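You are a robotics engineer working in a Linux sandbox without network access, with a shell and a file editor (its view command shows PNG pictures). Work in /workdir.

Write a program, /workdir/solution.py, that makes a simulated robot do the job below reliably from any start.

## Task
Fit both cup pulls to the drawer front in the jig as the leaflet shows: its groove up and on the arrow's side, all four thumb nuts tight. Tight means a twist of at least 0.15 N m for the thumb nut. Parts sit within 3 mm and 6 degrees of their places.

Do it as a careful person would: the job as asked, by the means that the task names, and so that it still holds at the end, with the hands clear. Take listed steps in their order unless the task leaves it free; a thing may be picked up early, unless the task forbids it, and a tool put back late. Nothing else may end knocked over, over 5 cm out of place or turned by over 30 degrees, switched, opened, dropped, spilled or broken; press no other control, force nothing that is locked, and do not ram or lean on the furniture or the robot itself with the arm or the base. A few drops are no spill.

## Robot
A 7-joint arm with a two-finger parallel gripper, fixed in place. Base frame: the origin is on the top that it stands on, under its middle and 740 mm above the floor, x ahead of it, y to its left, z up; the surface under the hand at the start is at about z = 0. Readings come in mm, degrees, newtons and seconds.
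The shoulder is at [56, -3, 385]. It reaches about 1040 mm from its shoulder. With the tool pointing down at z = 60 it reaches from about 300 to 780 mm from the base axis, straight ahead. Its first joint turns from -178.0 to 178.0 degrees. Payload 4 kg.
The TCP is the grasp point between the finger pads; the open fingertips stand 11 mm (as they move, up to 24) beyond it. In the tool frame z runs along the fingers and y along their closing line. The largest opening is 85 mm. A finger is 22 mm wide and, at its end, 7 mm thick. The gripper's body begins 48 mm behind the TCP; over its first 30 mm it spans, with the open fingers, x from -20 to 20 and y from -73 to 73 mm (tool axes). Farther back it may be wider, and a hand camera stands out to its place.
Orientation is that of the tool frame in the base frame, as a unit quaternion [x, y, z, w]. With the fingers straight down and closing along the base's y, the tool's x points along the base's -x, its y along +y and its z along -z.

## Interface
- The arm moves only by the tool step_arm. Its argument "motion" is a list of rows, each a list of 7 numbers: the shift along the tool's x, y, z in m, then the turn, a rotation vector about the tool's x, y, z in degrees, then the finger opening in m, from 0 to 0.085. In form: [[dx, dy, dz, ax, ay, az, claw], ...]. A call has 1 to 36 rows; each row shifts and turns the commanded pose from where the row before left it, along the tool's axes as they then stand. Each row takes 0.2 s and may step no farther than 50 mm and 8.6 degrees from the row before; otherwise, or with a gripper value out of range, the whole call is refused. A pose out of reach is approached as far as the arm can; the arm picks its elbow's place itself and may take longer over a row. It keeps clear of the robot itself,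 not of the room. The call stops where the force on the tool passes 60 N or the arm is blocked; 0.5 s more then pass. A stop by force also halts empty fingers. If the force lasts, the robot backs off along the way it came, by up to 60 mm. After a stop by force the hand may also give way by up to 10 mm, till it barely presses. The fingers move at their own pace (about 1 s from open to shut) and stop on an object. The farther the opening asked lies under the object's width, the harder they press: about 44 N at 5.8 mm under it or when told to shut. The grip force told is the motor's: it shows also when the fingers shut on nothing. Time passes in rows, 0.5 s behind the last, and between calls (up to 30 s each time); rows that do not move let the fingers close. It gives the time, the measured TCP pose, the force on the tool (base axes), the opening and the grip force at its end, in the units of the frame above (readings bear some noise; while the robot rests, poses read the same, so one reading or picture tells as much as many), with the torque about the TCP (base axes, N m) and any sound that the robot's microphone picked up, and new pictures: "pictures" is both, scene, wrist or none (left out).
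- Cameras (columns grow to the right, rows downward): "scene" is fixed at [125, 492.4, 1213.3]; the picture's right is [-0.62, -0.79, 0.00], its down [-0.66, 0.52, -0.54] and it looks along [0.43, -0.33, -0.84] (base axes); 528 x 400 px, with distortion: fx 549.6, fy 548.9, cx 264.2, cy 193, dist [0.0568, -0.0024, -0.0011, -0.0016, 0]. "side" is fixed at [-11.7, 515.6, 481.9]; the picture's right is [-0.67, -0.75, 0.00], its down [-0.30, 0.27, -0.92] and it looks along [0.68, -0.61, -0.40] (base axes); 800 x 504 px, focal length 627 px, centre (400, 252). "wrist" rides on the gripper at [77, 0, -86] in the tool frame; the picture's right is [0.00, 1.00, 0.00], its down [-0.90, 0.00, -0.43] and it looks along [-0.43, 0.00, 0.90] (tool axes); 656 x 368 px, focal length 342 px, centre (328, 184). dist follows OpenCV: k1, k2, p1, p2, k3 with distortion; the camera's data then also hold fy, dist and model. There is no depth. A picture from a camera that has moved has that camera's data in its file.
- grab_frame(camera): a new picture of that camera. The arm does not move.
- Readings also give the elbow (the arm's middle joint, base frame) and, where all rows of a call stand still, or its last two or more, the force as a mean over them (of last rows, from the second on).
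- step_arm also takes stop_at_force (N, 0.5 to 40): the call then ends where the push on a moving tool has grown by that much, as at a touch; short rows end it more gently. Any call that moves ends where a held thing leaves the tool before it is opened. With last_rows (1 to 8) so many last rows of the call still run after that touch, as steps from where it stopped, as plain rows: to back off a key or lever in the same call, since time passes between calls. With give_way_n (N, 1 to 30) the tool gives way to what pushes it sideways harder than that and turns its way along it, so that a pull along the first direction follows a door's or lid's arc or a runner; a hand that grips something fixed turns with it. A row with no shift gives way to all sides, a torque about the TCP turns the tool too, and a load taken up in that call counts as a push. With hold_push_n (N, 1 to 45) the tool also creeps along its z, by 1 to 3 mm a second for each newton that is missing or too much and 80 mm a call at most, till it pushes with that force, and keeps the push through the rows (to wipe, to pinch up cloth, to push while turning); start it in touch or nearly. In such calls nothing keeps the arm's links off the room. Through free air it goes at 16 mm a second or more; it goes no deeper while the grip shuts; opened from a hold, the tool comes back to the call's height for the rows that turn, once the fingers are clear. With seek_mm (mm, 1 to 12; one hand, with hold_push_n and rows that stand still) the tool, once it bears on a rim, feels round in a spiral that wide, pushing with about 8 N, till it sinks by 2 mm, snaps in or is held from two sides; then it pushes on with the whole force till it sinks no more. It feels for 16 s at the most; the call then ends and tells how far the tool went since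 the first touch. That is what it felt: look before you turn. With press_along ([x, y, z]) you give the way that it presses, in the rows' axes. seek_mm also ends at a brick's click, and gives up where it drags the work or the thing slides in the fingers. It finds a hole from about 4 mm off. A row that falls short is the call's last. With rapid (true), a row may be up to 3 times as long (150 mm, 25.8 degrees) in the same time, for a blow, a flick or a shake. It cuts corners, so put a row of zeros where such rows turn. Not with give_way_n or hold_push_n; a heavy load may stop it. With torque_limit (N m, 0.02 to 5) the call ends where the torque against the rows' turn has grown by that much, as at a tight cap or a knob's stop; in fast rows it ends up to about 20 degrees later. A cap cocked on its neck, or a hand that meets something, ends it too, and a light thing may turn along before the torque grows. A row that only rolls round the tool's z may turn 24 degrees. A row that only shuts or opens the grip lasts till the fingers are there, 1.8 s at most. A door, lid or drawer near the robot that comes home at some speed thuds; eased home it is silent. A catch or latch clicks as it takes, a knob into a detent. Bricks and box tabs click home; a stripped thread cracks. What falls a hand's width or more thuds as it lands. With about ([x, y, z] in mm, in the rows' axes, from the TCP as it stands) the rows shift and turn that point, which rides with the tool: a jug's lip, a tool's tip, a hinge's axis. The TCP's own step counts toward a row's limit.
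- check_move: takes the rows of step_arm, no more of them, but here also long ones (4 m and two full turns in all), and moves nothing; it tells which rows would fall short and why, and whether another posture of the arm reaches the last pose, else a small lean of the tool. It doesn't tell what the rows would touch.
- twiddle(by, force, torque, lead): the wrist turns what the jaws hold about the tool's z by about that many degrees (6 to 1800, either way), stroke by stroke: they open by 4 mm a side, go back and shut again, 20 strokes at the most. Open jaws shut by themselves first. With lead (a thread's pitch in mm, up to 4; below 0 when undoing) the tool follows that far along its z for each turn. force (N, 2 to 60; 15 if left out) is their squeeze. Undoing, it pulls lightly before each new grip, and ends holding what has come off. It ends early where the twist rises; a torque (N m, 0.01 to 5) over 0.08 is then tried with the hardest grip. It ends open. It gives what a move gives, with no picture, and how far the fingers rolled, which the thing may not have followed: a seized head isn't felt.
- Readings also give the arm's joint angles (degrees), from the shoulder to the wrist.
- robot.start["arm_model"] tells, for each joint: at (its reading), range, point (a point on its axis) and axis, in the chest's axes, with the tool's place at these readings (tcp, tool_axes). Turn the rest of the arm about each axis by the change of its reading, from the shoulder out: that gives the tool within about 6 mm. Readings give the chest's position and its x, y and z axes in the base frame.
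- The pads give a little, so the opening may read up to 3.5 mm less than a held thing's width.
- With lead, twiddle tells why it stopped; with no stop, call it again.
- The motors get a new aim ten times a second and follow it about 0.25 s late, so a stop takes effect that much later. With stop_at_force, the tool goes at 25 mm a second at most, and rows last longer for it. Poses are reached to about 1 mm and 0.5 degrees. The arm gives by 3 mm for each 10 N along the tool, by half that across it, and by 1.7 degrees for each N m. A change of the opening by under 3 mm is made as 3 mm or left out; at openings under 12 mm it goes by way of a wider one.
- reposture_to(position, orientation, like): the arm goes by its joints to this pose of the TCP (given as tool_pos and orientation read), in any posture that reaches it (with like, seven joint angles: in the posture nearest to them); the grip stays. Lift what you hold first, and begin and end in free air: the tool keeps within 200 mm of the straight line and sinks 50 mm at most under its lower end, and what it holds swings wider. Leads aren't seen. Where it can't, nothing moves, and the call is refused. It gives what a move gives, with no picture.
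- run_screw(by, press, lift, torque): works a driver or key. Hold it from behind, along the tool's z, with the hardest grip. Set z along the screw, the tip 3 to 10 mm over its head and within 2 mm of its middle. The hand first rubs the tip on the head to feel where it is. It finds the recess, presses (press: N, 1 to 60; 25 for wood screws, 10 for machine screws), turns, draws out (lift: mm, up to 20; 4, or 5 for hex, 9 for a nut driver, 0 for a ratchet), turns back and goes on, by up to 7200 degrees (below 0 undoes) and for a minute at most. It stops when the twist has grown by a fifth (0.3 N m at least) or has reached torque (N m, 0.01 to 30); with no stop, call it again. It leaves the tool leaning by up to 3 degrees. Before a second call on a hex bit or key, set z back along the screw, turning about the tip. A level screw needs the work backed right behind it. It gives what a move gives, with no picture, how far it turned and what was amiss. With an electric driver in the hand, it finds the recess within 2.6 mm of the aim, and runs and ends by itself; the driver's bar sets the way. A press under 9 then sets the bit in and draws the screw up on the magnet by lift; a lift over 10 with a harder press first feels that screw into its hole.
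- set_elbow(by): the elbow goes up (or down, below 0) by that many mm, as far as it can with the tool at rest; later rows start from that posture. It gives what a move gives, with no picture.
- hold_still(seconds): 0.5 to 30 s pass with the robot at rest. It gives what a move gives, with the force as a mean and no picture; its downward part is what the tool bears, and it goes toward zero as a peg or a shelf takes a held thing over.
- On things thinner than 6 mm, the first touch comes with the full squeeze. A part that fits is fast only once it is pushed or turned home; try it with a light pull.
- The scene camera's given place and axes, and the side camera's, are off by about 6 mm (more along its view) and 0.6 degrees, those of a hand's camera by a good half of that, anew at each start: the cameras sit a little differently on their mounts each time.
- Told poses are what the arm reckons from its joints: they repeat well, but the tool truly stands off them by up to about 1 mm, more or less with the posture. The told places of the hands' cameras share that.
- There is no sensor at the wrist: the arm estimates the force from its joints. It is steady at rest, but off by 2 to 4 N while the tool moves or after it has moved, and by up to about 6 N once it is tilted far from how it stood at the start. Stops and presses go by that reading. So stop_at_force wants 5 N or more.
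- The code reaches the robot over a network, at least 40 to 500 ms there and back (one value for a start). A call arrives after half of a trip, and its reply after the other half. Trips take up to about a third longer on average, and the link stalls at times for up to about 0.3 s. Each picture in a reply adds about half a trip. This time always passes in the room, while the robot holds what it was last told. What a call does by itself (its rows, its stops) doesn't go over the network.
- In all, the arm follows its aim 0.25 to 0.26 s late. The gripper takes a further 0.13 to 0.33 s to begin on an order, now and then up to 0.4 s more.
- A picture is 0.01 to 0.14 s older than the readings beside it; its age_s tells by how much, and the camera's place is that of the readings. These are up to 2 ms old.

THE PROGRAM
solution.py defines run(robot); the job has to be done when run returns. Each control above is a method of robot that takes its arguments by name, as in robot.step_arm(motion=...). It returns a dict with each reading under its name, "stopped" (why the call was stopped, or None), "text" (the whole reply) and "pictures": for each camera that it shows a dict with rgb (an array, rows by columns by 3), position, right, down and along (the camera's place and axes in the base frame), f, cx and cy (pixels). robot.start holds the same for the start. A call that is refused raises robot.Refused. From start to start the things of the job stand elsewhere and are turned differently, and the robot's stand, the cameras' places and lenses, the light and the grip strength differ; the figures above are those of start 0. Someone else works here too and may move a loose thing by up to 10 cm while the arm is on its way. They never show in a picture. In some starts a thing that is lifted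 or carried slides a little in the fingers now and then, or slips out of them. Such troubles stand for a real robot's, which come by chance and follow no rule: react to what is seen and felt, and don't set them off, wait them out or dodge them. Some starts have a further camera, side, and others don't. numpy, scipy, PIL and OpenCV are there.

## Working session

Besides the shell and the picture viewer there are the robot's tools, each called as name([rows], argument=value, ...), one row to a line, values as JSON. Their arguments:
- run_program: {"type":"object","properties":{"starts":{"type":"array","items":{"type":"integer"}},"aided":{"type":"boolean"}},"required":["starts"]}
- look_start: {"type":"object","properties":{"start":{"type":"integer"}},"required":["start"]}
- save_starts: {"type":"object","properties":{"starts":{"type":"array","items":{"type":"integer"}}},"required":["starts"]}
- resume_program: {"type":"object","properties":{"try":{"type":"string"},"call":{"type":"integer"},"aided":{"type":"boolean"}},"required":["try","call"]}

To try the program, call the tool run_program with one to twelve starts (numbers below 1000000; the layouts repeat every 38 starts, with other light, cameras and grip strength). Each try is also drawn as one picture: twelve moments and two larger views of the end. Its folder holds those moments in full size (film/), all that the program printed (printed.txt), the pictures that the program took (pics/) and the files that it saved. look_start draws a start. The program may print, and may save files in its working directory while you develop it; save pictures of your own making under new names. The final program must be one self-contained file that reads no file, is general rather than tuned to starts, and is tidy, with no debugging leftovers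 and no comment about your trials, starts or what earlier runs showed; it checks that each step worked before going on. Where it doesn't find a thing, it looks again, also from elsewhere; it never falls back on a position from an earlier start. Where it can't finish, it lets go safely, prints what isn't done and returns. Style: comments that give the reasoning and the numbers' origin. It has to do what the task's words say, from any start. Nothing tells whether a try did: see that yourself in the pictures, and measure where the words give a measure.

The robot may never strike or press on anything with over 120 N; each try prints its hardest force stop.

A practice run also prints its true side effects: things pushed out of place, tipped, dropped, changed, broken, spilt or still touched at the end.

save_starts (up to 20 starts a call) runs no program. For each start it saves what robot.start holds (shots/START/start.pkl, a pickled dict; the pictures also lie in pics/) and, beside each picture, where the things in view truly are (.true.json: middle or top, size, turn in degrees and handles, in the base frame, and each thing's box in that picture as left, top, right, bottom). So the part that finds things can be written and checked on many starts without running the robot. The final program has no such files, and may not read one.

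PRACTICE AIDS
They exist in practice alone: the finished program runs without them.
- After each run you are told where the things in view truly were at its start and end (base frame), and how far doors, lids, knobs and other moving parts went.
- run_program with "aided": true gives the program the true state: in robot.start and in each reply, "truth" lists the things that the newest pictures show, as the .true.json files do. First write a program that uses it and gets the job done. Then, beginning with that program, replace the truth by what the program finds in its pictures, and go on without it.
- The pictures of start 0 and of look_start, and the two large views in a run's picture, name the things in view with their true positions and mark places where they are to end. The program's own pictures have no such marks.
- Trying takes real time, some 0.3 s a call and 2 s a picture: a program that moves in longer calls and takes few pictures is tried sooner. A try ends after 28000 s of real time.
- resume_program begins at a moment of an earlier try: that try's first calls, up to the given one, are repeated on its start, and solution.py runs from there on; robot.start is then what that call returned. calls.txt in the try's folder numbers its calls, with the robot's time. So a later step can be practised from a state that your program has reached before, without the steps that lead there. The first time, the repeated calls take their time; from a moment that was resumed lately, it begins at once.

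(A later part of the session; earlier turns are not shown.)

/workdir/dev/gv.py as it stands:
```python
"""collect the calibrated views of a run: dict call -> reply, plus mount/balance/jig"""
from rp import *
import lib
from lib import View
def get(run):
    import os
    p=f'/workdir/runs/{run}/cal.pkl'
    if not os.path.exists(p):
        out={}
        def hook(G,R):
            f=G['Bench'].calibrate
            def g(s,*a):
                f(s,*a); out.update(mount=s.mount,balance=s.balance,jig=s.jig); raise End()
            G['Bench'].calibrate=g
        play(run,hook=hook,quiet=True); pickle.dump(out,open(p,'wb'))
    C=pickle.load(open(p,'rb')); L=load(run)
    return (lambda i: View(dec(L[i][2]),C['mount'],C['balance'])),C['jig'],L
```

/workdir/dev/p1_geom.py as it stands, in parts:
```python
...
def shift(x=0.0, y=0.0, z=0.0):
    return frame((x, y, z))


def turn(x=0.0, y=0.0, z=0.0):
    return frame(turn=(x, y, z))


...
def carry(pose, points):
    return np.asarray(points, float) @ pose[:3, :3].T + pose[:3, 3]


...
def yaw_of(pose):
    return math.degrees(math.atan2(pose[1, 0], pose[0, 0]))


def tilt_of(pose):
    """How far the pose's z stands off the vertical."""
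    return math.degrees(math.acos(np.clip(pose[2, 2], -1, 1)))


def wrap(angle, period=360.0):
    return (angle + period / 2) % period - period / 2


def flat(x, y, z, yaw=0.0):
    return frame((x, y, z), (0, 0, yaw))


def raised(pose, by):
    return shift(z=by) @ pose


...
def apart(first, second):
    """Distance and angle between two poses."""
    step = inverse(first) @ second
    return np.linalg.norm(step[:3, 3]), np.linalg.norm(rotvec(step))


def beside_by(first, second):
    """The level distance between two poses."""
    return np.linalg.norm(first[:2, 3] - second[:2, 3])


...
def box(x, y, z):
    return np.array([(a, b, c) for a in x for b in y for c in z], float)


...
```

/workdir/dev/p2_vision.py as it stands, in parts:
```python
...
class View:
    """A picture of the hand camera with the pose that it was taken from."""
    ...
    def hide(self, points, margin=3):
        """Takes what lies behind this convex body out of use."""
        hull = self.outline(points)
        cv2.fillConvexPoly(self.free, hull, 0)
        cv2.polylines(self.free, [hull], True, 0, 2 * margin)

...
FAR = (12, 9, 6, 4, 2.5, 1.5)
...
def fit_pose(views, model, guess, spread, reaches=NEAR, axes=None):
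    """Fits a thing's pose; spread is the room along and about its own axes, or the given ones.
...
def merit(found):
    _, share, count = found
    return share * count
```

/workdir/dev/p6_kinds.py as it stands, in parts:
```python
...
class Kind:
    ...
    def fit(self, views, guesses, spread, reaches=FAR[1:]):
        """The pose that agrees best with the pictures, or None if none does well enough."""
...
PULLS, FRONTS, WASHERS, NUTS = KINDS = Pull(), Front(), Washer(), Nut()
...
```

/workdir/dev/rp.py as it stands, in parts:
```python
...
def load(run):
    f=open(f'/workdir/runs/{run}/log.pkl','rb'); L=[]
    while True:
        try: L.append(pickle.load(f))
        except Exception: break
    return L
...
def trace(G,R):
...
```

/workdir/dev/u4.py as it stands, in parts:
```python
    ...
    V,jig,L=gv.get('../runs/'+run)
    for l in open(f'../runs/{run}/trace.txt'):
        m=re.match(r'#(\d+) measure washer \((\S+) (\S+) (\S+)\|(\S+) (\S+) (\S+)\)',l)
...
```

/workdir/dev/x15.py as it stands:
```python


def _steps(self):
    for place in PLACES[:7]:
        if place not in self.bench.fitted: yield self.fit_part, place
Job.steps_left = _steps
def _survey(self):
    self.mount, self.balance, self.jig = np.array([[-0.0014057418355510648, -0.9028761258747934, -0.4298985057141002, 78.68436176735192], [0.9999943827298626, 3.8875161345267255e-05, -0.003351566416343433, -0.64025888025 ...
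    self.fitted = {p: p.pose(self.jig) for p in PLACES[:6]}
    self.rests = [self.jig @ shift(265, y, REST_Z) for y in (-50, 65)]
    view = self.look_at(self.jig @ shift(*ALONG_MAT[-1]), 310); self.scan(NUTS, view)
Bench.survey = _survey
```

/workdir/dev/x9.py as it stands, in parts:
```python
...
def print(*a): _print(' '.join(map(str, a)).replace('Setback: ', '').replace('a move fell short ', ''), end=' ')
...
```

```bash
cd /workdir/dev; cat p4_find.py; cat mv.py
```

```text
# ------------------------------------------------------------------ finding things in a picture

def best_matches(layers, origin, scale, pattern, yaws):
    """Turns and slides a pattern (a function of x and y that gives a value for each layer)
    over a plan; gives score, x, y and yaw for each yaw, the best first."""
    reach = np.arange(-170, 170.1, 1 / scale)
    x, y = np.meshgrid(reach, reach)
    pad = len(reach) // 2
    layers = [np.pad(np.float32(layer), pad) for layer in layers]
    found = []
    for yaw in yaws:
        cos, sin = math.cos(math.radians(yaw)), math.sin(math.radians(yaw))
        stencils = pattern(cos * x + sin * y, cos * y - sin * x)
        score = sum(cv2.matchTemplate(layer, np.float32(stencil), cv2.TM_CCORR)
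                    for layer, stencil in zip(layers, stencils))
        _, top, _, at = cv2.minMaxLoc(score)
        found.append((top, *(origin + np.array(at) / scale), yaw))
    return sorted(found, reverse=True)


def contrast_of(inside, outside):
    """A stencil that gives the mean inside less the mean outside."""
    return inside / inside.sum() - outside / outside.sum()


def plan_in_sight(view, z, scale):
    """The plan of all that a picture shows of a level, to 450 mm from the camera."""
    rows, columns = view.free.shape
    corners = np.array([view.on_plane((u, v), z)[:2] for u in (0, columns) for v in (0, rows)])
    corners = np.clip(corners, view.camera[:2, 3] - 450, view.camera[:2, 3] + 450)
    low, high = corners.min(0), corners.max(0)
    return view.plan((low + high) / 2, (high - low) / 2, z, scale)


def find_jig(view):
    """The jig, up to a half turn: four wooden blocks in a row on a grey base."""
    def pattern(x, y):
        blocks = (np.abs(np.abs(np.abs(x) - 75) - 53) < 9) & (np.abs(y) < 28)
        return [contrast_of(blocks, (np.abs(x) < 160) & (np.abs(y) < 42) & ~blocks)]

    colours, valid, origin = plan_in_sight(view, POCKET_Z, 0.4)
    warmth = np.where(valid, np.clip(sum(hues(colours)), 0, 0.9), 0.3)
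    fits = [fit_pose([view], JIG_EDGES, flat(x, y, 0, yaw), (5, 5, 8, 0, 0, 3), FAR[1:])
            for _, x, y, yaw in best_matches([warmth], origin, 0.4, pattern, range(-90, 90, 3))[:3]]
    pose, share, count = max(fits, key=lambda found: found[2])
    return pose if share > 0.6 and count > 0.5 * len(JIG_EDGES) else None


def find_rests(view, z):
    """The cradles whose tops are at this height."""
    def pattern(x, y):
        blocks = (np.abs(np.abs(x) - 53) < 9) & (np.abs(y) < 28)
        return [contrast_of(blocks, (np.abs(np.abs(x) - 60) < 16) & (np.abs(y) < 42) & ~blocks)]

    colours, valid, origin = plan_in_sight(view, z, 0.5)
    # The table is wood too, so only patches under 34 mm wide count.
    wood = cv2.morphologyEx(np.uint8(is_wood(colours) & valid), cv2.MORPH_TOPHAT,
                            np.ones((17, 17), np.uint8))
    rests = []
    for _ in range(5):
        _, x, y, yaw = best_matches([wood], origin, 0.5, pattern, range(-90, 90, 6))[0]
        pose, share, count = fit_pose([view], CRADLE_EDGES, flat(x, y, z, yaw), (4, 4, 0, 0, 0, 3),
                                      FAR)
        if share > 0.5 and count > 0.4 * len(CRADLE_EDGES):
            rests.append(pose)
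        for block in CRADLE:
            corners = (carry(pose, block)[:, :2] - origin) * 0.5
            cv2.fillConvexPoly(wood, cv2.convexHull(np.int32(corners)), 0)
    return rests


def arrow_side(views, jig):
    """1 or -1: on which side of the jig's middle the yellow arrow lies; 0 if it isn't seen."""
    def yellow(side):
        spot = carry(jig, box((-3, 0, 3), side * np.array((20, 23, 26)), (JIG_BASE_Z,)))
        return max(is_brass(colours_at(view, spot)).sum() for view in views) / len(spot)

    return int(yellow(1) > 0.6) - int(yellow(-1) > 0.6)


def colours_at(view, points):
    pixels = view.project(points)
    return view.sample(pixels[None])[0][view.usable(pixels)]


def is_wood(colours):
    red, yellow = hues(colours)
    return (red > 0.15) & (red < 0.45) & (yellow > 0.2)


def is_brass(colours):
    red, yellow = hues(colours)
    return (yellow - red > 0.27) & (yellow > 0.35)


def is_copper(colours):
    """Its sheen washes it out to wood's redness, but leaves it less yellow."""
    red, yellow = hues(colours)
    return (red > 0.47) | (red > np.maximum(yellow + 0.04, 0.22))


def is_blue(colours):
    return sum(hues(colours)) < -0.35


def is_steel(colours):
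    red, yellow = hues(colours)
    return (np.abs(red) < 0.17) & (yellow < 0.15)


def find_front(view, planes, yaws=range(-180, 180, 2)):
    """The front's grooved face near one of the planes: a wooden strip with a dark line and four
    dark holes."""
    def pattern(x, y):
        face = (np.abs(x) < 150) & (np.abs(y) < 29)
        groove = face & (np.abs(y - 20.5) < 3)
        holes = np.hypot(np.abs(np.abs(x) - 75) - STUD_X, y - HOLE_Y) < 4
        around = (np.abs(x) < 165) & (np.abs(y) < 40) & ~face
        return [contrast_of(groove, face) + 0.6 * contrast_of(holes, face),
                0.3 * contrast_of(face, around)]

    fits = []
    for plane in planes:
        colours, valid, origin = plan_in_sight(view.within(plane), 0, 0.5)
        light = np.log(colours[..., 0] + 10)
        closed = cv2.morphologyEx(light, cv2.MORPH_CLOSE, np.ones((7, 7), np.uint8))
        wood = cv2.medianBlur(np.uint8(sum(hues(colours)) > 0.35), 7) * valid
        layers = [np.minimum(closed - light, 0.7) * wood, wood]
        for _, x, y, yaw in best_matches(layers, origin, 0.5, pattern, yaws)[:2]:
            spread = (5, 3, 6, 1 + tilt_of(plane) / 10, 1, 2)
            fits.append(fit_pose([view], front_edges, plane @ flat(x, y, 0, yaw), spread))
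    pose, share, count = max(fits, key=lambda found: found[2], default=(None, 0, 0))
    return [pose] if share > 0.6 and count > 150 else []


def colour_map(view, colour):
    """1 on a colour, -1 off it, and 0 where glare, shadow or a finger leaves it open."""
    votes = np.where(colour(view.smooth), 1.0, -1.0)
    votes[(votes < 0) & view.glaring(view.smooth)] = 0.3
    votes[(votes < 0) & (view.smooth[..., 0] < 25)] = 0
    return np.float32(votes * view.free)


def cover(view, votes, bodies, pose, slide=0):
    """How many pixels of its colour, less those of other colours, a part at this pose would
    cover, and by how many pixels it was slid for that."""
    hulls = [view.outline(carry(pose, body)) for body in bodies]
    left, top, width, height = cv2.boundingRect(np.vstack(hulls))
    stencil = np.zeros((height, width), np.float32)
    for hull in hulls:
        cv2.fillConvexPoly(stencil, hull - (left, top), 1.0)
    window = cv2.warpAffine(votes, np.float32([[1, 0, slide - left], [0, 1, slide - top]]),
                            (width + 2 * slide, height + 2 * slide))
    _, score, _, at = cv2.minMaxLoc(cv2.matchTemplate(window, stencil, cv2.TM_CCORR))
    return score, np.array(at) - slide


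def find_by_colour(view, kind, stances, spread):
    """The parts of a kind that has a colour of its own.  Its outline in each stance is slid over
    each patch of that colour, and the best are fitted to the edges, which tell them apart."""
    votes, parts = colour_map(view, kind.colour), []
    left = votes > 0.5
    length = np.ptp(kind.points[:, 0]) * view.focal / (view.camera[2, 3] - stances[0][2, 3])

    def slid(pose, pixel):
        pose = shift(*view.on_plane(pixel, pose[2, 3]) - pose[:3, 3]) @ pose
        score, by = cover(view, votes, kind.bodies[:2], pose, round(0.4 * length) + 4)
        pixel = pixel + by
        return score, shift(*view.on_plane(pixel, pose[2, 3]) - pose[:3, 3]) @ pose, pixel

    for _ in range(7):
        _, deepest, _, seed = cv2.minMaxLoc(cv2.distanceTransform(np.uint8(left), cv2.DIST_L2, 5))
        if deepest < 2 + 0.045 * length:
            break
        best = sorted((slid(pose, seed) for pose in stances), key=lambda guess: -guess[0])[:14]
        # An outline changes as it is slid, so the best are slid once more.
        pose = kind.fit([view], [slid(pose, pixel)[1] for _, pose, pixel in best], spread)
        taken = np.zeros(left.shape, np.uint8)
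        cv2.circle(taken, seed, round(0.25 * length) + 3, 1, -1)
        if pose is not None:
            parts.append(pose)
            cv2.fillConvexPoly(taken, view.outline(carry(pose, np.vstack(kind.bodies[:2]))), 1)
            votes[taken > 0] = -1
        left &= taken == 0
    return parts


def peaks(score, origin, scale, least, spacing):
    score = score.copy()
    while True:
        _, top, _, at = cv2.minMaxLoc(score)
        if top < least:
            return
        yield origin + np.array(at) / scale
        cv2.circle(score, at, round(spacing * scale), 0.0, -1)


def washer_spots(view, z):
    """Where edges of any colours run round a washer's rim and hole at this height."""
    scale = 1.5
    colours, valid, origin = plan_in_sight(view, z, scale)
    logs = cv2.GaussianBlur(np.log(colours + 10), (0, 0), 1.0)
    along_x, along_y = (cv2.Sobel(logs, -1, dx, 1 - dx) * valid[..., None] for dx in (1, 0))
    score = np.zeros(valid.shape, np.float32)
    for angle in np.arange(8) * math.pi / 8:
        cos, sin = math.cos(angle), math.sin(angle)
        across = np.linalg.norm(cos * along_x + sin * along_y, axis=2)
        along = np.linalg.norm(cos * along_y - sin * along_x, axis=2)
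        edge = np.float32(np.clip((across - along) / (across + 0.1), 0, 1))
        for radius, weight in ((9, 0.7), (-9, 0.7), (3, 0.3), (-3, 0.3)):
            move = np.float32([[1, 0, radius * scale * cos], [0, 1, radius * scale * sin]])
            score += weight / 16 * cv2.warpAffine(edge, move, edge.shape[::-1])
    return peaks(score, origin, scale, 0.25, 12)


def gleams(view):
    """The pixels of the brightest small spots in blue, in which wood and brass are dark."""
    spots = cv2.morphologyEx(view.smooth[..., 2], cv2.MORPH_TOPHAT, np.ones((13, 13), np.uint8))
    spots = cv2.GaussianBlur(spots * view.free, (0, 0), 1.5)
    return itertools.islice(peaks(spots, np.zeros(2), 1, 25, 14), 12)
"""python mv.py RUN kind x,y,z,yaw,pitch,roll i j k ... : overlay & fit shares"""
import gv
from lib import *
run,kn,p=sys.argv[1:4]; idx=list(map(int,sys.argv[4:])); kind=[k for k in KINDS if kn in k.name][0]
x,y,z,a,b,c=map(float,p.split(',')); P=flat(x,y,z,a)@turn(y=b)@turn(x=c)
V,jig,L=gv.get(run); ims=[]; vs=[]
half={'pull':95,'front':300}.get(kn,45)
def F(q): return '(%.1f %.1f %.1f|%.1f %.1f %.1f)' % (*q[:3, 3], *Rotation.from_matrix(q[:3, :3]).as_euler('ZYX', degrees=True))
for i in idx:
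    if not L[i][2].get('pictures'): continue
    v=V(i); vs.append(v); q,share,count=fit_pose([v],kind.edges,P,(3,3,4,5,5,3),FAR[1:])
    print(i,F(q),'%.2f'%share,count,'colour',kind.has_colour(v,P),'found',[F(f) for f in kind.find(v,jig)])
    u,w=v.project(P[:3,3]).astype(int); ims.append(draw(v,[(P,kind.edges)],240/half,(max(u-half,0),max(w-half,0),u+half,w+half),1.2,mask=False))
for a,b in zip(vs,vs[1:]):
    q,share,count=fit_pose([a,b],kind.edges,P,(3,3,4,5,5,3),FAR[1:]); print('pair',F(q),'%.2f'%share,count)
tile(ims,min(len(ims),4),'a.png')
```

```bash
cd /workdir/dev; cat gv.py; python - <<'E'
import pickle
L=pickle.load(open('../runs/046_start13/log.pkl','rb'))
for i,e in enumerate(L):
    if i>=55: print(i,e[0],bool(e[2].get('pictures')), e[2].get('stopped'))
t=L[61][2].get('truth')
print([x for x in t if 'pull' in str(x.get('name'))])
E
```

```text
"""collect the calibrated views of a run: dict call -> reply, plus mount/balance/jig"""
from rp import *
import lib
from lib import View
def get(run):
    import os
    p=f'/workdir/runs/{run}/cal.pkl'
    if not os.path.exists(p):
        out={}
        def hook(G,R):
            f=G['Bench'].calibrate
            def g(s,*a):
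                f(s,*a); out.update(mount=s.mount,balance=s.balance,jig=s.jig); raise End()
            G['Bench'].calibrate=g
        play(run,hook=hook,quiet=True); pickle.dump(out,open(p,'wb'))
    C=pickle.load(open(p,'rb')); L=load(run)
    return (lambda i: View(dec(L[i][2]),C['mount'],C['balance'])),C['jig'],LTraceback (most recent call last):
  File "<stdin>", line 5, in <module>
IndexError: tuple index out of range
```

```bash
cd /workdir/dev; cat rp.py; cat xl.py
```

```text
"""offline replay: python rp.py RUN [new] [v]   (RUN like 017_start1)"""
import sys,pickle,glob,traceback,numpy as np,cv2
from PIL import Image
np.set_printoptions(precision=1,suppress=True,linewidth=170)
def load(run):
    f=open(f'/workdir/runs/{run}/log.pkl','rb'); L=[]
    while True:
        try: L.append(pickle.load(f))
        except Exception: break
    return L
def dec(r):
    r=dict(r)
    if r.get('pictures'): r['pictures']={c:{**p,'rgb':cv2.imdecode(p['rgb'],1)} for c,p in r['pictures'].items()}
    return r
class End(BaseException): pass
class Fake:
    class Refused(Exception): pass
    def __init__(s,run,verbose=False):
        s.L=load(run); s.i=0; s.start=dec(s.L[0][2]); s.last=s.start; s.verbose=verbose; s.warned=False
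    def __getattr__(s,name):
        def call(**kw):
            s.i+=1
            if s.i>=len(s.L): print('log ends'); raise End()
            n,k,r=s.L[s.i]
            if n!=name or k.get('pictures')!=kw.get('pictures'): print('diverged at',s.i,n,name); raise End()
            if 'refused' in r: raise s.Refused(r['refused'])
            s.last=dec(r)
            if s.verbose and (r.get('stopped') or name=='twiddle' or s.verbose>1): print('   #%d'%s.i,name,{a:b for a,b in k.items() if a not in('motion','pictures','press_along')},np.array(r['tool_pos']),'w',r['grip_width'],'F',np.array(r['contact_force']),r.get('fingers rolled',''),(r['stopped'] or '').replace('the force on the tool changed by as much as was asked','touch').split('; the comm')[0][:110])
            return s.last
        return call
def source(run,new):
    old=open(f'/workdir/runs/{run}/solution.py').read().split('\nimport pickle as _pickle')[0]
    if not new: return old
    extra=old[old.index('\nimport random as _random'):] if '\nimport random as _random' in old else ''
    return ''.join(open(f).read() for f in sorted(glob.glob('/workdir/dev/p[0-9]*_*.py')))+extra
def env(run,new):
    G={}; exec(compile(source(run,new),'sol','exec'),G); return G
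def fmt(G,p,J=None):
    if p is None: return 'None'
    q=p if J is None else G['inverse'](J)@p
    e=G['Rotation'].from_matrix(q[:3,:3]).as_euler('ZYX',degrees=True)
    return '(%.1f %.1f %.1f|%.1f %.1f %.1f)'%(*q[:3,3],*e)
def trace(G,R):
    def wrap(cls,name,after):
        f=getattr(G[cls],name)
        def g(self,*a,**k):
            pre=getattr(getattr(self,'bench',self),'held',None)
            out=f(self,*a,**k); after(self,a,out,pre); return out
        setattr(G[cls],name,g)
    F=lambda p,J=None: fmt(G,p,J)
    def truth(p,kind):
        T=[t for t in R.last.get('truth',[]) if kind.name.split()[-1] in t['name']]
        if not T or p is None: return ''
        t=min(T,key=lambda t:np.linalg.norm(np.array(t['centre'][:2])-p[:2,3])); return 'true %s y%s t%s'%(np.array(t['centre']),t.get('yaw'),t.get('tilt'))
    wrap('Bench','calibrate',lambda s,a,o,p:print('#%d jig'%R.i,F(s.jig),'mount',F(s.mount,G['NOMINAL_MOUNT']),s.balance))
    wrap('Bench','survey',lambda s,a,o,p:[print(' ',k.name,[np.round((G['inverse'](s.jig)@q)[:3,3]).astype(int).tolist() for q in v]) for k,v in s.loose.items()])
    wrap('Bench','measure',lambda s,a,o,p:print('#%d measure'%R.i,a[0].name,F(o[0]),truth(o[0],a[0])))
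    if hasattr(G['Bench'],'sits'):
        wrap('Bench','sits',lambda s,a,o,p:G['beside_by'](a[1],a[0].pose(s.jig))>20 or print('#%d  sits'%R.i,o,F(a[1],a[0].pose(s.jig))))
        wrap('Room','plan',lambda s,a,o,p:(o and o[3]) or print('#%d  plan'%R.i,o and ('park',F(o[2],s.jig))))
        wrap('Bench','follow_jig',lambda s,a,o,p:print('#%d jig'%R.i,F(s.jig)))
    wrap('Job','take',lambda s,a,o,p:print('#%d  took'%R.i,'lean %.0f roll %.0f'%(G['lean_of'](s.arm.pose),G['roll_of'](s.arm.pose)),'w',s.arm.width,'cost',a[3].cost,'off',F(s.bench.held.tool,a[3].pose)))
    wrap('Job','check_hold',lambda s,a,o,p:s.bench.held is p or print('#%d  SLID'%R.i,F(G['inverse'](s.bench.held.tool)@p.tool)))
    wrap('Job','seat_of',lambda s,a,o,p:print('#%d  seat'%R.i,F(o,a[0].pose(s.bench.jig))))
    wrap('Job','insert',lambda s,a,o,p:print('#%d  in'%R.i,F(s.arm.pose@G['inverse'](s.bench.held.tool),a[0].pose(s.bench.jig))))
def play(run,new=False,verbose=1,hook=None,quiet=False):
    G=env(run,new); R=Fake(run,0 if quiet else verbose)
    if not quiet: trace(G,R)
    if hook: hook(G,R)
    try: G['run'](R)
    except End: pass
    return G,R
if __name__=='__main__':
    play(sys.argv[1],'new' in sys.argv,2 if 'v' in sys.argv else 1)


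import pickle as _pickle
import warnings as _w; _w.simplefilter("ignore")
_run = run
_trace = None
def _t(*a):
    _trace.write('#%d ' % _Logged.n + ' '.join(map(str, a)) + '\n'); _trace.flush()
def _F(p, J=None):
    if p is None: return 'None'
    q = p if J is None else inverse(J) @ p
    return '(%.1f %.1f %.1f|%.1f %.1f %.1f)' % (*q[:3, 3], *Rotation.from_matrix(q[:3, :3]).as_euler('ZYX', degrees=True))
def _truth(p, kind):
    T = [t for t in _Logged.last.get('truth', []) if kind.name.split()[-1] in t['name'] and 'jig' not in t['name']]
    if not T or p is None: return ''
    t = min(T, key=lambda t: np.linalg.norm(np.array(t['centre'][:2]) - p[:2, 3]))
    return 'true %d %d %d y%d t%d' % (*t['centre'], t['yaw'], t['tilt'])
def _wrap(cls, name, after):
    f = getattr(cls, name)
    def g(self, *a, **k):
        pre = getattr(getattr(self, 'bench', self), 'held', None)
        out = f(self, *a, **k); after(self, a, out, pre); return out
    setattr(cls, name, g)
_wrap(Bench, 'calibrate', lambda s, a, o, p: _t('jig', _F(s.jig), 'mount', _F(s.mount, NOMINAL_MOUNT)))
_wrap(Bench, 'survey', lambda s, a, o, p: _t('survey', [len(v) for v in s.loose.values()], len(s.rests)))
_wrap(Bench, 'measure', lambda s, a, o, p: _t('measure', a[0].name.split()[-1], _F(o[0]), _truth(o[0], a[0]) if o[0] is not None else 'hint ' + _F(a[1])))
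_wrap(Bench, 'sits', lambda s, a, o, p: beside_by(a[1], a[0].pose(s.jig)) > 20 or _t(' sits', o, _F(a[1], a[0].pose(s.jig))))
_wrap(Room, 'plan', lambda s, a, o, p: (o and o[3]) or _t(' plan', o and ('park', _F(o[2], s.jig))))
_wrap(Bench, 'follow_jig', lambda s, a, o, p: _t('jig', _F(s.jig)))
_wrap(Job, 'take', lambda s, a, o, p: _t(' took', 'lean %.0f roll %.0f' % (lean_of(s.arm.pose), roll_of(s.arm.pose)), 'w', s.arm.width, 'cost', a[3].cost))
_wrap(Job, 'check_hold', lambda s, a, o, p: s.bench.held is p or _t(' SLID', _F(inverse(s.bench.held.tool) @ p.tool)))
_wrap(Job, 'seat_of', lambda s, a, o, p: _t(' seat', _F(o, a[0].pose(s.bench.jig))))
_wrap(Job, 'rub', lambda s, a, o, p: _t(' rub', o))
_wrap(Job, 'insert', lambda s, a, o, p: _t(' in', _F(s.arm.pose @ inverse(s.bench.held.tool), a[0].pose(s.bench.jig))))
_sinit = Setback.__init__
def _si(self, text): _sinit(self, text); _t('SETBACK', text.split('; the comm')[0])
Setback.__init__ = _si
class _Logged:
    n = -1; last = {}
    def __init__(self, robot):
        self._r = robot; self.start = robot.start; self.Refused = robot.Refused
        self._f = open('log.pkl', 'wb'); self._put('start', {}, robot.start)
    def _put(self, name, kw, r):
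        r = dict(r); _Logged.n += 1
        if r.get('pictures'):
            _Logged.last = r
            r['pictures'] = {c: {**p, 'rgb': cv2.imencode('.png', np.ascontiguousarray(p['rgb'][..., :3]))[1]} for c, p in r['pictures'].items() if c == 'wrist'}
        if name == 'twiddle': _t(' twiddle', r.get('fingers rolled'), r.get('stopped'))
        if r.get('heard'): _t(' heard', r['heard'])
        _pickle.dump((name, kw, r), self._f); self._f.flush()
    def __getattr__(self, name):
        def call(**kw):
            try: r = getattr(self._r, name)(**kw)
            except self.Refused as e:
                self._put(name, kw, {'refused': str(e)}); raise
            self._put(name, kw, r); return r
        return call
def run(robot):
    global _trace
    _trace = open('trace.txt', 'w')
    _run(_Logged(robot))
```

```bash
cd /workdir/dev; cat > /tmp/w1.py <<'E'
import gv,time
from lib import *
run='046_start13'; kind=PULLS
V,jig,L=gv.get(run)
def F(q): return '(%.1f %.1f %.1f|%.1f %.1f %.1f)' % (*q[:3, 3], *Rotation.from_matrix(q[:3, :3]).as_euler('ZYX', degrees=True))
print([t for t in L[61][2]['truth'] if 'pull' in t['name']])
fitted=flat(674.8,-40.4,54.4,0)
for a,b in ((60,61),(66,67),(67,68),(73,74),(81,82)):
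    vs=[V(a),V(b)]
    for v in vs: v.hide(carry(fitted,kind.points))
    res=[]
    for roll in range(100,170,8):
      for z in (34,40,46):
        for y in (-90,-84,-78):
            res.append(fit_pose(vs,kind.edges,flat(686,y,z,-3)@turn(x=roll),(3,3,4,5,5,3),FAR[1:]))
    res.sort(key=merit,reverse=True)
    print(a,b)
    last=[]
    for q,s,c in res:
        if all(beside_by(q,o)>1.5 or apart(q,o)[1]>3 for o in last):
            last.append(q); print('   ',F(q),'%.2f'%s,c)
            if len(last)>3: break
E
PYTHONPATH=. python /tmp/w1.py
```

```text
Traceback (most recent call last):
  File "/tmp/w1.py", line 1, in <module>
    import gv,time
  File "/workdir/dev/gv.py", line 2, in <module>
    from rp import *
  File "/workdir/dev/rp.py", line 2, in <module>
    import sys,pickle,glob,traceback,numpy as np,cv2
ModuleNotFoundError: No module named 'cv2'
```

```bash
cd /workdir/dev; PYTHONPATH=.:$PYTHONPATH python /tmp/w1.py
```

```text
[{'name': 'copper cup pull', 'centre': [675.0, -40.0, 57.0], 'size': [104.0, 42.0, 57.0], 'yaw': 180.0, 'tilt': 0, 'foot_top_z': [29.0, 86.0]}, {'name': 'copper cup pull', 'centre': [686.0, -85.0, 36.0], 'size': [104.0, 42.0, 57.0], 'yaw': 175.0, 'tilt': 141, 'foot_top_z': [1.0, 71.0]}, {'name': 'pull jig', 'centre': [600.0, -40.0, 32.0], 'size': [320.0, 80.0, 45.0], 'yaw': -180.0, 'tilt': 0, 'foot_top_z': [9.0, 54.0]}]
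60 61
    (687.4 -82.7 41.2|-5.8 -1.7 144.0) 0.62 136
    (687.1 -83.7 40.1|-4.7 1.5 130.6) 0.58 141
    (686.2 -78.9 31.7|-4.5 2.1 135.5) 0.58 132
    (686.9 -82.7 39.6|-4.9 -0.5 141.4) 0.59 125
66 67
    (685.9 -87.5 46.6|0.0 -0.1 132.2) 0.55 173
    (685.9 -82.6 41.5|-4.8 -4.3 144.5) 0.56 159
    (685.1 -83.4 40.2|-3.8 -2.5 134.0) 0.54 162
    (685.7 -88.1 46.4|-0.0 -0.0 129.1) 0.49 170
67 68
    (684.6 -83.2 41.2|-5.5 1.2 131.9) 0.53 157
    (684.4 -84.0 40.8|-5.2 0.4 128.5) 0.49 148
    (685.5 -82.5 40.8|-3.6 -3.2 139.5) 0.49 136
    (684.3 -86.3 47.3|-3.0 6.5 138.3) 0.47 139
73 74
    (685.7 -82.8 40.1|-3.3 -2.9 137.0) 0.60 174
    (685.4 -83.2 40.1|-3.2 -1.9 133.3) 0.58 175
    (685.8 -87.8 46.3|0.1 -0.3 125.7) 0.53 185
    (685.8 -86.9 46.3|0.2 -0.5 130.9) 0.55 175
81 82
    (685.8 -82.3 41.1|-3.7 -3.2 140.3) 0.62 171
    (686.0 -88.4 48.8|0.3 -1.0 130.1) 0.54 184
    (684.6 -83.4 38.1|-4.5 -1.2 140.7) 0.57 164
    (685.3 -83.3 40.8|-3.8 -2.8 133.5) 0.55 163
```

```bash
cd /workdir/runs; grep -H "measure pull (" */trace.txt | grep true | awk '{t=$NF; sub("t","",t); if (t+0>8) print}' | sed 's/\/trace.txt//' | cut -c1-130
```

```text
024_start17:#27 measure pull (903.3 -163.3 35.0|-16.0 23.5 15.6) true 904 -164 38 y164 t26
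024_start18:#54 measure pull (692.5 -151.9 36.9|-6.3 4.6 43.3) true 692 -155 38 y173 t46
024_start20:#51 measure pull (805.5 -142.2 27.1|-10.2 1.7 113.0) true 804 -144 27 y171 t113
024_start20:#57 measure pull (805.5 -142.5 26.4|-10.1 1.3 113.4) true 804 -144 27 y171 t113
024_start20:#72 measure pull (690.9 54.4 26.0|-2.3 -1.2 -132.3) true 691 57 24 y178 t129
024_start20:#91 measure pull (691.0 54.5 25.9|-2.1 -1.4 -132.1) true 691 57 24 y178 t129
024_start20:#110 measure pull (690.9 54.5 26.3|-2.2 -1.3 -132.2) true 691 57 24 y178 t129
024_start20:#129 measure pull (690.9 54.4 26.5|-2.0 -1.0 -131.8) true 691 57 24 y178 t129
024_start21:#29 measure pull (676.2 -148.7 34.8|1.3 1.1 61.8) true 677 -151 38 y-179 t64
024_start21:#42 measure pull (710.7 22.2 28.4|0.5 2.2 25.3) true 712 20 32 y-179 t28
024_start21:#80 measure pull (710.7 22.7 28.3|0.6 2.9 23.6) true 712 20 32 y-179 t28
024_start22:#62 measure pull (905.6 -4.2 34.2|-14.4 19.8 16.1) true 905 -5 37 y166 t26
024_start22:#82 measure pull (644.4 61.3 29.6|-23.8 0.8 29.7) true 646 60 32 y156 t28
024_start22:#92 measure pull (640.2 49.7 30.3|-33.3 2.7 28.7) true 641 48 32 y147 t28
024_start23:#27 measure pull (728.6 -150.9 44.9|-5.4 -0.7 17.9) true 728 -151 47 y175 t18
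024_start33:#29 measure pull (765.0 -102.2 43.4|1.6 -2.9 14.5) true 765 -103 48 y-178 t15
024_start33:#78 measure pull (707.1 64.1 28.2|-0.5 -5.0 25.3) true 708 62 32 y180 t28
024_start33:#98 measure pull (457.2 72.4 29.2|0.3 3.8 28.7) true 458 71 32 y-180 t28
024_start34:#50 measure pull (844.7 -134.4 34.0|-52.3 21.2 12.8) true 844 -135 37 y128 t25
034_start11:#64 measure pull (828.1 -55.8 31.4|-67.7 -0.2 10.0) true 827 -57 35 y113 t9
034_start18:#27 measure pull (858.6 -148.5 36.1|2.1 19.8 16.5) true 859 -150 37 y-178 t26
034_start18:#58 measure pull (631.5 -156.2 33.4|-1.7 -0.4 47.2) true 631 -159 34 y178 t48
034_start20:#49 measure pull (848.8 -4.8 41.5|-17.5 34.2 4.3) true 850 -6 44 y162 t34
034_start22:#27 measure pull (749.7 -100.8 44.9|-7.8 -0.1 17.3) true 750 -102 47 y172 t18
034_start22:#57 measure pull (729.9 -83.8 38.2|-175.3 5.4 100.1) true 731 -91 42 y-175 t81
034_start22:#65 measure pull (730.1 -84.8 40.2|-175.4 5.6 99.3) true 731 -91 42 y-175 t81
034_start22:#73 measure pull (730.1 -98.4 32.3|-3.3 0.3 69.3) true 731 -101 37 y177 t67
034_start22:#75 measure pull (730.3 -98.5 33.5|-3.9 -0.0 69.4) true 731 -101 37 y177 t67
034_start23:#44 measure pull (704.7 -150.7 34.8|4.2 2.5 60.1) true 705 -152 38 y-176 t62
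034_start23:#56 measure pull (541.6 21.6 28.8|-0.4 3.3 26.1) true 542 21 32 y180 t28
034_start33:#30 measure pull (677.6 -82.2 40.4|-4.8 8.3 77.6) true 678 -85 43 y175 t77
034_start33:#54 measure pull (676.7 -98.3 34.5|1.5 0.7 62.3) true 677 -101 38 y-179 t64
034_start33:#69 measure pull (644.1 -118.3 38.6|-0.4 -1.8 -167.5) true 644 -119 36 y180 t170
034_start6:#58 measure pull (781.4 73.4 38.1|-3.8 28.3 9.4) true 783 74 41 y176 t30
034_start8:#62 measure pull (838.9 -92.2 34.7|1.6 18.9 18.6) true 840 -93 36 y-178 t26
035_start0:#35 measure pull (941.8 -77.5 28.5|77.2 -1.3 47.8) true 944 -77 30 y-102 t49
035_start0:#48 measure pull (540.8 72.5 28.0|179.3 0.5 51.9) true 541 76 30 y-1 t52
035_start31:#34 measure pull (900.5 2.4 28.4|-77.7 3.0 28.7) true 900 2 32 y103 t28
035_start43:#26 measure pull (920.8 -92.6 43.2|-2.1 -1.7 9.3) true 920 -93 46 y179 t9
040_start84:#17 measure pull (870.7 -87.5 26.7|-14.8 1.0 51.2) true 870 -90 30 y165 t53
040_start84:#28 measure pull (850.7 -87.5 32.1|-9.4 1.7 11.9) true 851 -88 35 y171 t11
044_start7:#50 measure pull (825.4 -38.3 26.3|0.4 -0.6 109.7) true 825 -40 27 y-180 t113
046_start13:#30 measure pull (675.5 -78.6 44.2|-2.3 3.4 58.0) true 676 -81 45 y178 t59
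046_start13:#61 measure pull (685.6 -90.9 42.3|176.9 -6.4 -121.3) true 686 -85 36 y175 t141
046_start13:#68 measure pull (680.9 -83.9 50.7|-3.8 8.2 149.0) true 686 -85 36 y175 t141
046_start13:#74 measure pull (685.8 -87.8 46.3|0.1 -0.2 125.7) true 686 -85 36 y175 t141
046_start13:#82 measure pull (686.0 -88.5 48.8|0.3 -1.0 129.7) true 686 -85 36 y175 t141
046_start14:#28 measure pull (751.7 -102.2 44.1|0.1 4.3 17.5) true 751 -103 47 y180 t18
046_start14:#61 measure pull (681.1 -100.7 27.5|0.0 0.4 112.7) true 682 -103 27 y-180 t113
046_start14:#67 measure pull (682.1 -100.3 34.3|-0.7 -2.9 121.6) true 682 -103 27 y-180 t113
046_start14:#79 measure pull (681.2 -102.2 26.4|0.6 -1.1 111.5) true 682 -104 27 y-180 t113
046_start14:#92 measure pull (598.3 69.8 27.5|0.2 -1.9 51.1) true 599 68 30 y-180 t52
046_start15:#30 measure pull (728.0 -127.5 44.1|0.6 -1.3 62.4) true 727 -130 45 y-179 t63
046_start15:#68 measure pull (898.3 -77.1 32.0|-39.4 16.7 21.2) true 897 -79 35 y141 t27
046_start16:#52 measure pull (842.5 -99.0 42.7|-35.3 36.5 1.9) true 843 -99 45 y145 t36
046_start16:#68 measure pull (680.2 -98.4 40.8|4.3 0.3 -24.4) true 680 -96 43 y-175 t24
046_start17:#37 measure pull (752.9 9.1 29.4|-0.1 2.6 28.2) true 754 8 32 y180 t28
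046_start17:#77 measure pull (705.3 -150.2 34.2|3.7 2.2 60.7) true 706 -152 38 y-176 t62
046_start17:#90 measure pull (541.3 22.1 28.9|0.4 3.0 25.9) true 542 21 32 y-180 t28
046_start18:#60 measure pull (670.8 -155.9 37.3|-0.9 -7.5 45.0) true 670 -158 37 y179 t44
046_start19:#30 measure pull (726.4 2.9 34.8|-2.8 -0.2 66.3) true 727 -1 38 y177 t65
046_start19:#67 measure pull (540.1 172.6 28.8|0.8 -1.7 51.4) true 541 170 30 y-179 t52
046_start19:#73 measure pull (540.2 172.5 28.9|0.7 -2.0 51.1) true 541 170 30 y-179 t52
046_start19:#85 measure pull (587.2 118.2 32.7|-3.2 -0.4 10.1) true 588 117 35 y177 t10
046_start20:#30 measure pull (676.3 -77.2 42.7|-1.3 3.2 64.3) true 677 -80 45 y179 t65
046_start20:#64 measure pull (792.8 -22.3 48.7|-48.0 -9.6 59.8) true 792 -24 52 y132 t61
046_start21:#28 measure pull (766.1 -152.6 46.1|-0.1 -4.1 12.2) true 765 -153 49 y-180 t13
046_start21:#58 measure pull (643.6 -153.7 34.4|-0.1 -2.0 48.2) true 643 -156 37 y180 t49
046_start22:#28 measure pull (843.3 -109.0 57.3|0.4 -13.4 28.4) true 843 -110 59 y-179 t30
046_start22:#60 measure pull (883.4 7.1 33.5|-34.9 -8.4 -140.2) true 895 -4 50 y170 t47
046_start22:#80 measure pull (883.5 7.9 30.5|-34.4 -7.9 -140.8) true 895 -4 50 y170 t47
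046_start22:#102 measure pull (899.3 -3.4 43.2|-4.5 38.0 0.5) true 901 -4 46 y175 t38
046_start22:#114 measure pull (751.8 59.5 29.9|-12.3 1.9 28.6) true 752 58 32 y168 t28
046_start23:#30 measure pull (720.8 -153.7 36.2|-0.8 -3.8 48.3) true 721 -156 37 y179 t48
046_start23:#76 measure pull (750.0 -137.8 29.8|-9.0 1.4 136.4) true 750 -144 36 y171 t141
046_start23:#82 measure pull (749.5 -137.0 30.7|-8.8 1.0 136.1) true 750 -144 36 y171 t141
046_start23:#92 measure pull (749.0 -143.6 41.4|-14.1 -4.3 141.4) true 748 -145 36 y166 t141
046_start23:#104 measure pull (650.5 47.2 29.3|0.2 3.7 26.0) true 651 46 32 y-180 t28
046_start33:#62 measure pull (777.4 -6.2 30.6|-68.9 -0.4 11.6) true 777 -8 35 y111 t10
```

```bash
cd /workdir/dev; cat lib.py | head -40; grep -n "def merit" -A6 p2_vision.py; grep -n "def fit_pose" -A22 p2_vision.py; grep -n "def hide" -A8 p2_vision.py
```

```text
import glob,sys
_src=''.join(open(f).read() for f in sorted(glob.glob('/workdir/dev/p[0-9]*_*.py')))
exec(compile(_src,'parts','exec'))
from PIL import Image
def draw(view,items,scale=2,crop=None,gain=1.0,mask=True):
    im=np.clip(view.rgb*gain,0,255).astype(np.uint8)
    if mask: im=np.where(view.free[...,None]>0,im,im//2+np.uint8([0,0,50]))
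    im=cv2.resize(np.ascontiguousarray(im),None,fx=scale,fy=scale,interpolation=cv2.INTER_CUBIC)
    for pose,model,*c in items:
        e=model((inverse(pose)@view.camera)[:3,3]) if callable(model) else model
        for u,v in (view.project(carry(pose,e[:,:3]))+.5)*scale-.5:
            if abs(u)<9999 and abs(v)<9999: cv2.circle(im,(int(round(u*8)),int(round(v*8))),8,c[0] if c else (0,255,0),-1,shift=3)
    if crop: im=im[int(crop[1]*scale):int(crop[3]*scale),int(crop[0]*scale):int(crop[2]*scale)]
    return im
def tile(ims,cols,path):
    h=max(i.shape[0] for i in ims); w=max(i.shape[1] for i in ims)
    M=np.zeros((h*((len(ims)+cols-1)//cols),w*cols,3),np.uint8)
    for k,i in enumerate(ims): M[h*(k//cols):h*(k//cols)+i.shape[0],w*(k%cols):w*(k%cols)+i.shape[1]]=i
    Image.fromarray(M).save('/workdir/v/'+path)
np.set_printoptions(precision=2,suppress=True,linewidth=160)
296:def merit(found):
297-    _, share, count = found
298-    return share * count
299-
281:def fit_pose(views, model, guess, spread, reaches=NEAR, axes=None):
282-    """Fits a thing's pose; spread is the room along and about its own axes, or the given ones.
283-    Gives the pose, the share of the samples in sight that agree, and how many do."""
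284-    axes = guess if axes is None else axes
285-    last = inverse(axes) @ guess
286-
287-    def placer(first):
288-        return lambda values: first @ frame(values[:3], values[3:]) @ last
289-
290-    values, support = fit([(view, model, placer(inverse(view.camera) @ axes)) for view in views],
291-                          np.maximum(spread, 1e-4), reaches)
292-    in_sight, agree = np.sum(support, 0)
293-    return placer(axes)(values), agree / max(in_sight, 1), agree
294-
295-
296-def merit(found):
297-    _, share, count = found
298-    return share * count
299-
109:    def hide(self, points, margin=3):
110-        """Takes what lies behind this convex body out of use."""
111-        hull = self.outline(points)
112-        cv2.fillConvexPoly(self.free, hull, 0)
113-        cv2.polylines(self.free, [hull], True, 0, 2 * margin)
114-
115-    def usable(self, pixels, border=2):
116-        rows, columns = self.free.shape
117-        u, v = np.round(pixels[..., 0]).astype(int), np.round(pixels[..., 1]).astype(int)
```

```bash
cd /workdir/dev; cat > /tmp/w2.py <<'E'
import gv,time,re,glob,sys
from lib import *
kind=PULLS
def F(q): return '(%.1f %.1f %.1f|%.1f %.1f %.1f)' % (*q[:3, 3], *Rotation.from_matrix(q[:3, :3]).as_euler('ZYX', degrees=True))
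cases=[]
for f in sorted(glob.glob('../runs/*/trace.txt')):
    run=f.split('/')[2]
    if run[:3] in('024','040'): continue
    fitted=[]; last=None
    for line in open(f):
        m=re.match(r'#(\d+) measure pull \((.*)\|(.*)\) true (\S+) (\S+) (\S+) y(\S+) t(\S+)',line)
        if m:
            n=int(m[1]); p=list(map(float,m[2].split())); a,b,c=map(float,m[3].split())
            P=flat(*p,a)@turn(y=b)@turn(x=c); last=P
            if float(m[8])>8: cases.append((run,n,P,np.array(list(map(float,m.groups()[3:]))),list(fitted)))
        elif 'sits True' in line and last is not None: fitted.append(last); last=None
out=[]
cur=None
for run,n,P,T,fitted in cases:
    if run!=cur:
        try: V,jig,L=gv.get(run); cur=run
        except Exception as e: print(run,e); continue
    try: vs=[V(n-1),V(n)]
    except Exception as e: print(run,n,'no views'); continue
    for v in vs:
        for q in fitted: v.hide(carry(q,kind.points))
    out.append((run,n,P,T,vs))
import pickle; pickle.dump(out,open('/tmp/drops.pkl','wb'))
print(len(out))
E
sed -i 's/^import pickle; pickle.dump(out,open(.*$/import pickle; pickle.dump([(r,n,P,T,[v.__dict__ for v in vs]) for r,n,P,T,vs in out],open("\/tmp\/drops.pkl","wb"))/' /tmp/w2.py
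time PYTHONPATH=.:$PYTHONPATH python /tmp/w2.py; ls -la /tmp/drops.pkl
```

```text
58
-rw-r--r-- 1 agent agent 1036214211 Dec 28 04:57 /tmp/drops.pkl
real	0m12.831s
user	0m9.403s
sys	0m3.288s
```

```bash
cd /workdir/dev; cat > /tmp/w3.py <<'E'
import pickle,time,sys
from lib import *
kind=PULLS
def F(q): return '(%.1f %.1f %.1f|%.1f %.1f %.1f)' % (*q[:3, 3], *Rotation.from_matrix(q[:3, :3]).as_euler('ZYX', degrees=True))
def mk(d):
    v=View.__new__(View); v.__dict__=d; return v
C=pickle.load(open('/tmp/drops.pkl','rb'))
def err(P,T):
    return np.linalg.norm(carry(P,(0,0,2.5))-T[:3]), abs(tilt_of(P)-T[4]), abs(wrap(yaw_of(P)+180-T[3]))
def bad(e): return e[0]>4.5 or e[1]>10 or e[2]>10
def A(vs,P):
    return kind.fit(vs,[P,*(shift(*by)@P for by in box(*[(-5,5)]*3))],(3,3,4,5,5,3))
def B(vs,P):
    P=kind.fit(vs,[P,*(shift(*by)@P for by in box(*[(-6,6)]*3)),*(P@turn(x=r) for r in (-20,20))],(3,3,4,5,5,3))
    return P
def D(vs,P):
    G=[P@shift(z=-1.5)@t@shift(z=1.5) for t in (turn(),turn(x=180),turn(y=180),turn(z=180))]
    return kind.fit(vs,[*G,*(shift(*by)@g for g in G for by in box(*[(-5,5)]*3))],(3,3,4,5,5,3))
n=Counter(); tt=Counter()
for run,i,P,T,ds in C:
    vs=[mk(d) for d in ds]; es=[err(P,T)]; Q=[P]
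    for f in (A,B,D):
        t=time.process_time(); q=f(vs,P); tt[f.__name__]+=time.process_time()-t
        es.append(err(q,T) if q is not None else (99,99,99)); Q.append(q)
    for k,e in enumerate(es): n[k]+=bad(e)
    if any(map(bad,es)): print(run,i,*['%4.1f/%3d/%3d%s'%(*e,'*' if bad(e) else ' ') for e in es],sep='  ')
print(n,tt)
E
time PYTHONPATH=.:$PYTHONPATH python /tmp/w3.py
```

```text
034_start22  57  10.6/ 19/179*  99.0/ 99/ 99*  99.0/ 99/ 99*   0.8/  1/  0 
034_start22  65   9.0/ 18/179*  99.0/ 99/ 99*  99.0/ 99/ 99*   1.2/  0/  0 
046_start13  61   9.5/ 19/178*   9.5/ 20/178*   9.5/ 20/178*   9.5/ 20/178*
046_start13  68  13.7/  7/  1*  99.0/ 99/ 99*  13.1/  6/  1*  99.0/ 99/ 99*
046_start13  74  10.1/ 15/  5*   2.5/  7/  1    2.5/  7/  1    2.5/  7/  1 
046_start13  82  12.4/ 11/  5*  12.5/ 11/  5*  12.4/ 10/  5*  12.5/ 11/  5*
046_start14  67   6.0/  8/  0*   5.9/  8/  0*  99.0/ 99/ 99*   5.9/  8/  0*
046_start22  60  24.5/ 92/ 24*  99.0/ 99/ 99*  99.0/ 99/ 99*  99.0/ 99/ 99*
046_start22  80  27.1/ 93/ 24*  99.0/ 99/ 99*  99.0/ 99/ 99*  99.0/ 99/ 99*
046_start23  76   9.2/  4/  0*  99.0/ 99/ 99*   5.2/  5/  0*  99.0/ 99/ 99*
046_start23  82   8.9/  4/  0*   2.4/  2/  1    8.9/  4/  0*   2.4/  2/  1 
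Counter({0: np.int64(11), 2: np.int64(10), 1: np.int64(9), 3: np.int64(7)}) Counter({'D': 57.38744943499997, 'B': 17.814024585999956, 'A': 14.557943443999996})
real	1m30.614s
user	1m30.093s
sys	0m0.583s
```

```bash
cd /workdir/dev; cat > /tmp/w4.py <<'E'
import gv,time,re,glob,sys
from lib import *
kind=PULLS
R=[]
for f in sorted(glob.glob('../runs/04[12]*/trace.txt')):
    run=f.split('/')[2]
    V,jig,L=gv.get(run)
    fitted=[]; last=None
    for line in open(f):
        m=re.match(r'#(\d+) measure pull \((.*)\|(.*)\)',line)
        if m:
            n=int(m[1]); p=list(map(float,m[2].split())); a,b,c=map(float,m[3].split())
            P=flat(*p,a)@turn(y=b)@turn(x=c); last=P
            try: vs=[V(n-1),V(n)]
            except Exception: continue
            for v in vs:
                for q in fitted: v.hide(carry(q,kind.points))
            G=[P@shift(z=-1.5)@t@shift(z=1.5) for t in (turn(),turn(x=180),turn(y=180),turn(z=180))]
            M=[max(merit(fit_pose(vs,kind.edges,raised(g,z),(3,3,4,5,5,3),FAR[1:])) for z in (0,-6,6)) for g in G]
            R.append((max(M[1:])/M[0],run,n,np.round(M)))
        elif 'sits True' in line and last is not None: fitted.append(last); last=None
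R.sort(key=lambda r:-r[0]); print(len(R))
for r in R[:8]: print(r)
E
time PYTHONPATH=.:$PYTHONPATH python /tmp/w4.py
```

```text
99
(np.float64(0.6135454133731647), '041_start94', 65, array([270., 166., 110.,  78.]))
(np.float64(0.6091341525289243), '042_start106', 33, array([226., 138., 123.,  71.]))
(np.float64(0.5965833970639296), '042_start109', 45, array([220.,  50., 131.,  89.]))
(np.float64(0.5463845691933062), '042_start109', 70, array([252., 126., 138.,  61.]))
(np.float64(0.5340977209614096), '041_start97', 33, array([252., 119., 135.,  69.]))
(np.float64(0.5216813124499019), '042_start106', 51, array([249.,  87., 130.,  75.]))
(np.float64(0.4979297492742541), '041_start94', 45, array([270., 129., 135.,  80.]))
(np.float64(0.4978044269121193), '042_start103', 44, array([307., 119., 153.,  69.]))
real	1m4.948s
user	0m57.051s
sys	0m1.795s
```

```bash
cd /workdir/dev; cat mkres.py; cat x13.py; cat x9.py; sed -n 50,62p ../runs/046_start13/calls.txt
```

```text
"""python mkres.py RUN nfitted nlast : writes x15.py, a resume helper with the run's calibration"""
import gv,sys,pickle
run,n,m=sys.argv[1],int(sys.argv[2]),int(sys.argv[3])
gv.get('../runs/'+run); C=pickle.load(open(f'../runs/{run}/cal.pkl','rb'))
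open('x15.py','w').write(f'''

def _steps(self):
    for place in PLACES[:{m}]:
        if place not in self.bench.fitted: yield self.fit_part, place
Job.steps_left = _steps
def _survey(self):
    self.mount, self.balance, self.jig = np.array({C['mount'].tolist()}), np.array({C['balance'].tolist()}), np.array({C['jig'].tolist()})
    self.fitted = {{p: p.pose(self.jig) for p in PLACES[:{n}]}}
    self.rests = [self.jig @ shift(265, y, REST_Z) for y in (-50, 65)]
    view = self.look_at(self.jig @ shift(*ALONG_MAT[-1]), 310); self.scan(NUTS, view)
Bench.survey = _survey
''')

DROPS.update({'pull': 1.0, 'drawer front': 0.0}); SPAN = (20, 330); TRIES = 5; SALT = 3
def _steps(self):
    for place in PLACES[:2]:
        if place not in self.bench.fitted: yield self.fit_part, place
Job.steps_left = _steps

import random as _random
_run9 = run
class _Dropper:
    """dev only: emulates slips at a random way along the carry"""
    def __init__(self, robot, kinds, most):
        self._r = robot; self.start = robot.start; self.Refused = robot.Refused
        self.rnd = _random.Random(int(sum(robot.start['pictures']['wrist']['rgb'][::7, ::7, 0].ravel().astype(int))) + SALT)
        self.left = None; self.job = None; self.count = Counter(); self.kinds = kinds; self.most = most
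    def __getattr__(self, name): return getattr(self._r, name)
    def step_arm(self, motion, **kw):
        held = self.job.bench.held
        if not held: self.left = None
        elif self.left is None:
            n = len(self.job.bench.fitted); self.left = 1e9
            if self.rnd.random() < self.kinds[held.kind.name] and self.count[n] < self.most:
                self.left = self.rnd.uniform(*SPAN); self.n = n
        if held and 'stop_at_force' not in kw and 'hold_push_n' not in kw:
            for k, row in enumerate(motion):
                self.left -= 1000 * np.linalg.norm(row[:3])
                if self.left < 0 and np.linalg.norm(row[:3]) > 0.008:
                    self.count[self.n] += 1; self.left = 1e9
                    rows = [list(r) for r in motion[:k + 2]]
                    for r in rows[max(k - 1, 0):]: r[6] = min((held.grip.width + 14) / 1000, 0.085)
                    self._r.step_arm(motion=rows, pictures='none')
                    r = dict(self._r.step_arm(motion=[[0.0] * 7] * 2, pictures='none'))
                    r['stopped'] = 'DROP ' + held.kind.name[-4:]
                    return r
        return self._r.step_arm(motion=motion, **kw)
SALT = 0; SPAN = (30, 260)
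DROPS = {'pull': 0.7, 'drawer front': 0.7, 'washer': 0.0, 'thumb nut': 0.8}
def _no_twist(self, place): self.tight.add(place)
Job.tighten = _no_twist
_init = Job.__init__
def _init9(self, robot):
    _init(self, robot); robot.job = self
Job.__init__ = _init9
_print = print
def print(*a): _print(' '.join(map(str, a)).replace('Setback: ', '').replace('a move fell short ', ''), end=' ')
def run(robot): _run9(_Dropper(robot, DROPS, 1))
50 168.7 s step_arm
51 171.5 s step_arm
52 173.7 s step_arm
53 175.0 s step_arm
54 176.1 s step_arm
55 179.2 s step_arm
56 181.3 s step_arm
57 182.5 s step_arm
58 185.6 s step_arm
59 189.2 s step_arm
60 192.4 s step_arm
61 198.2 s step_arm
62 212.0 s step_arm
```

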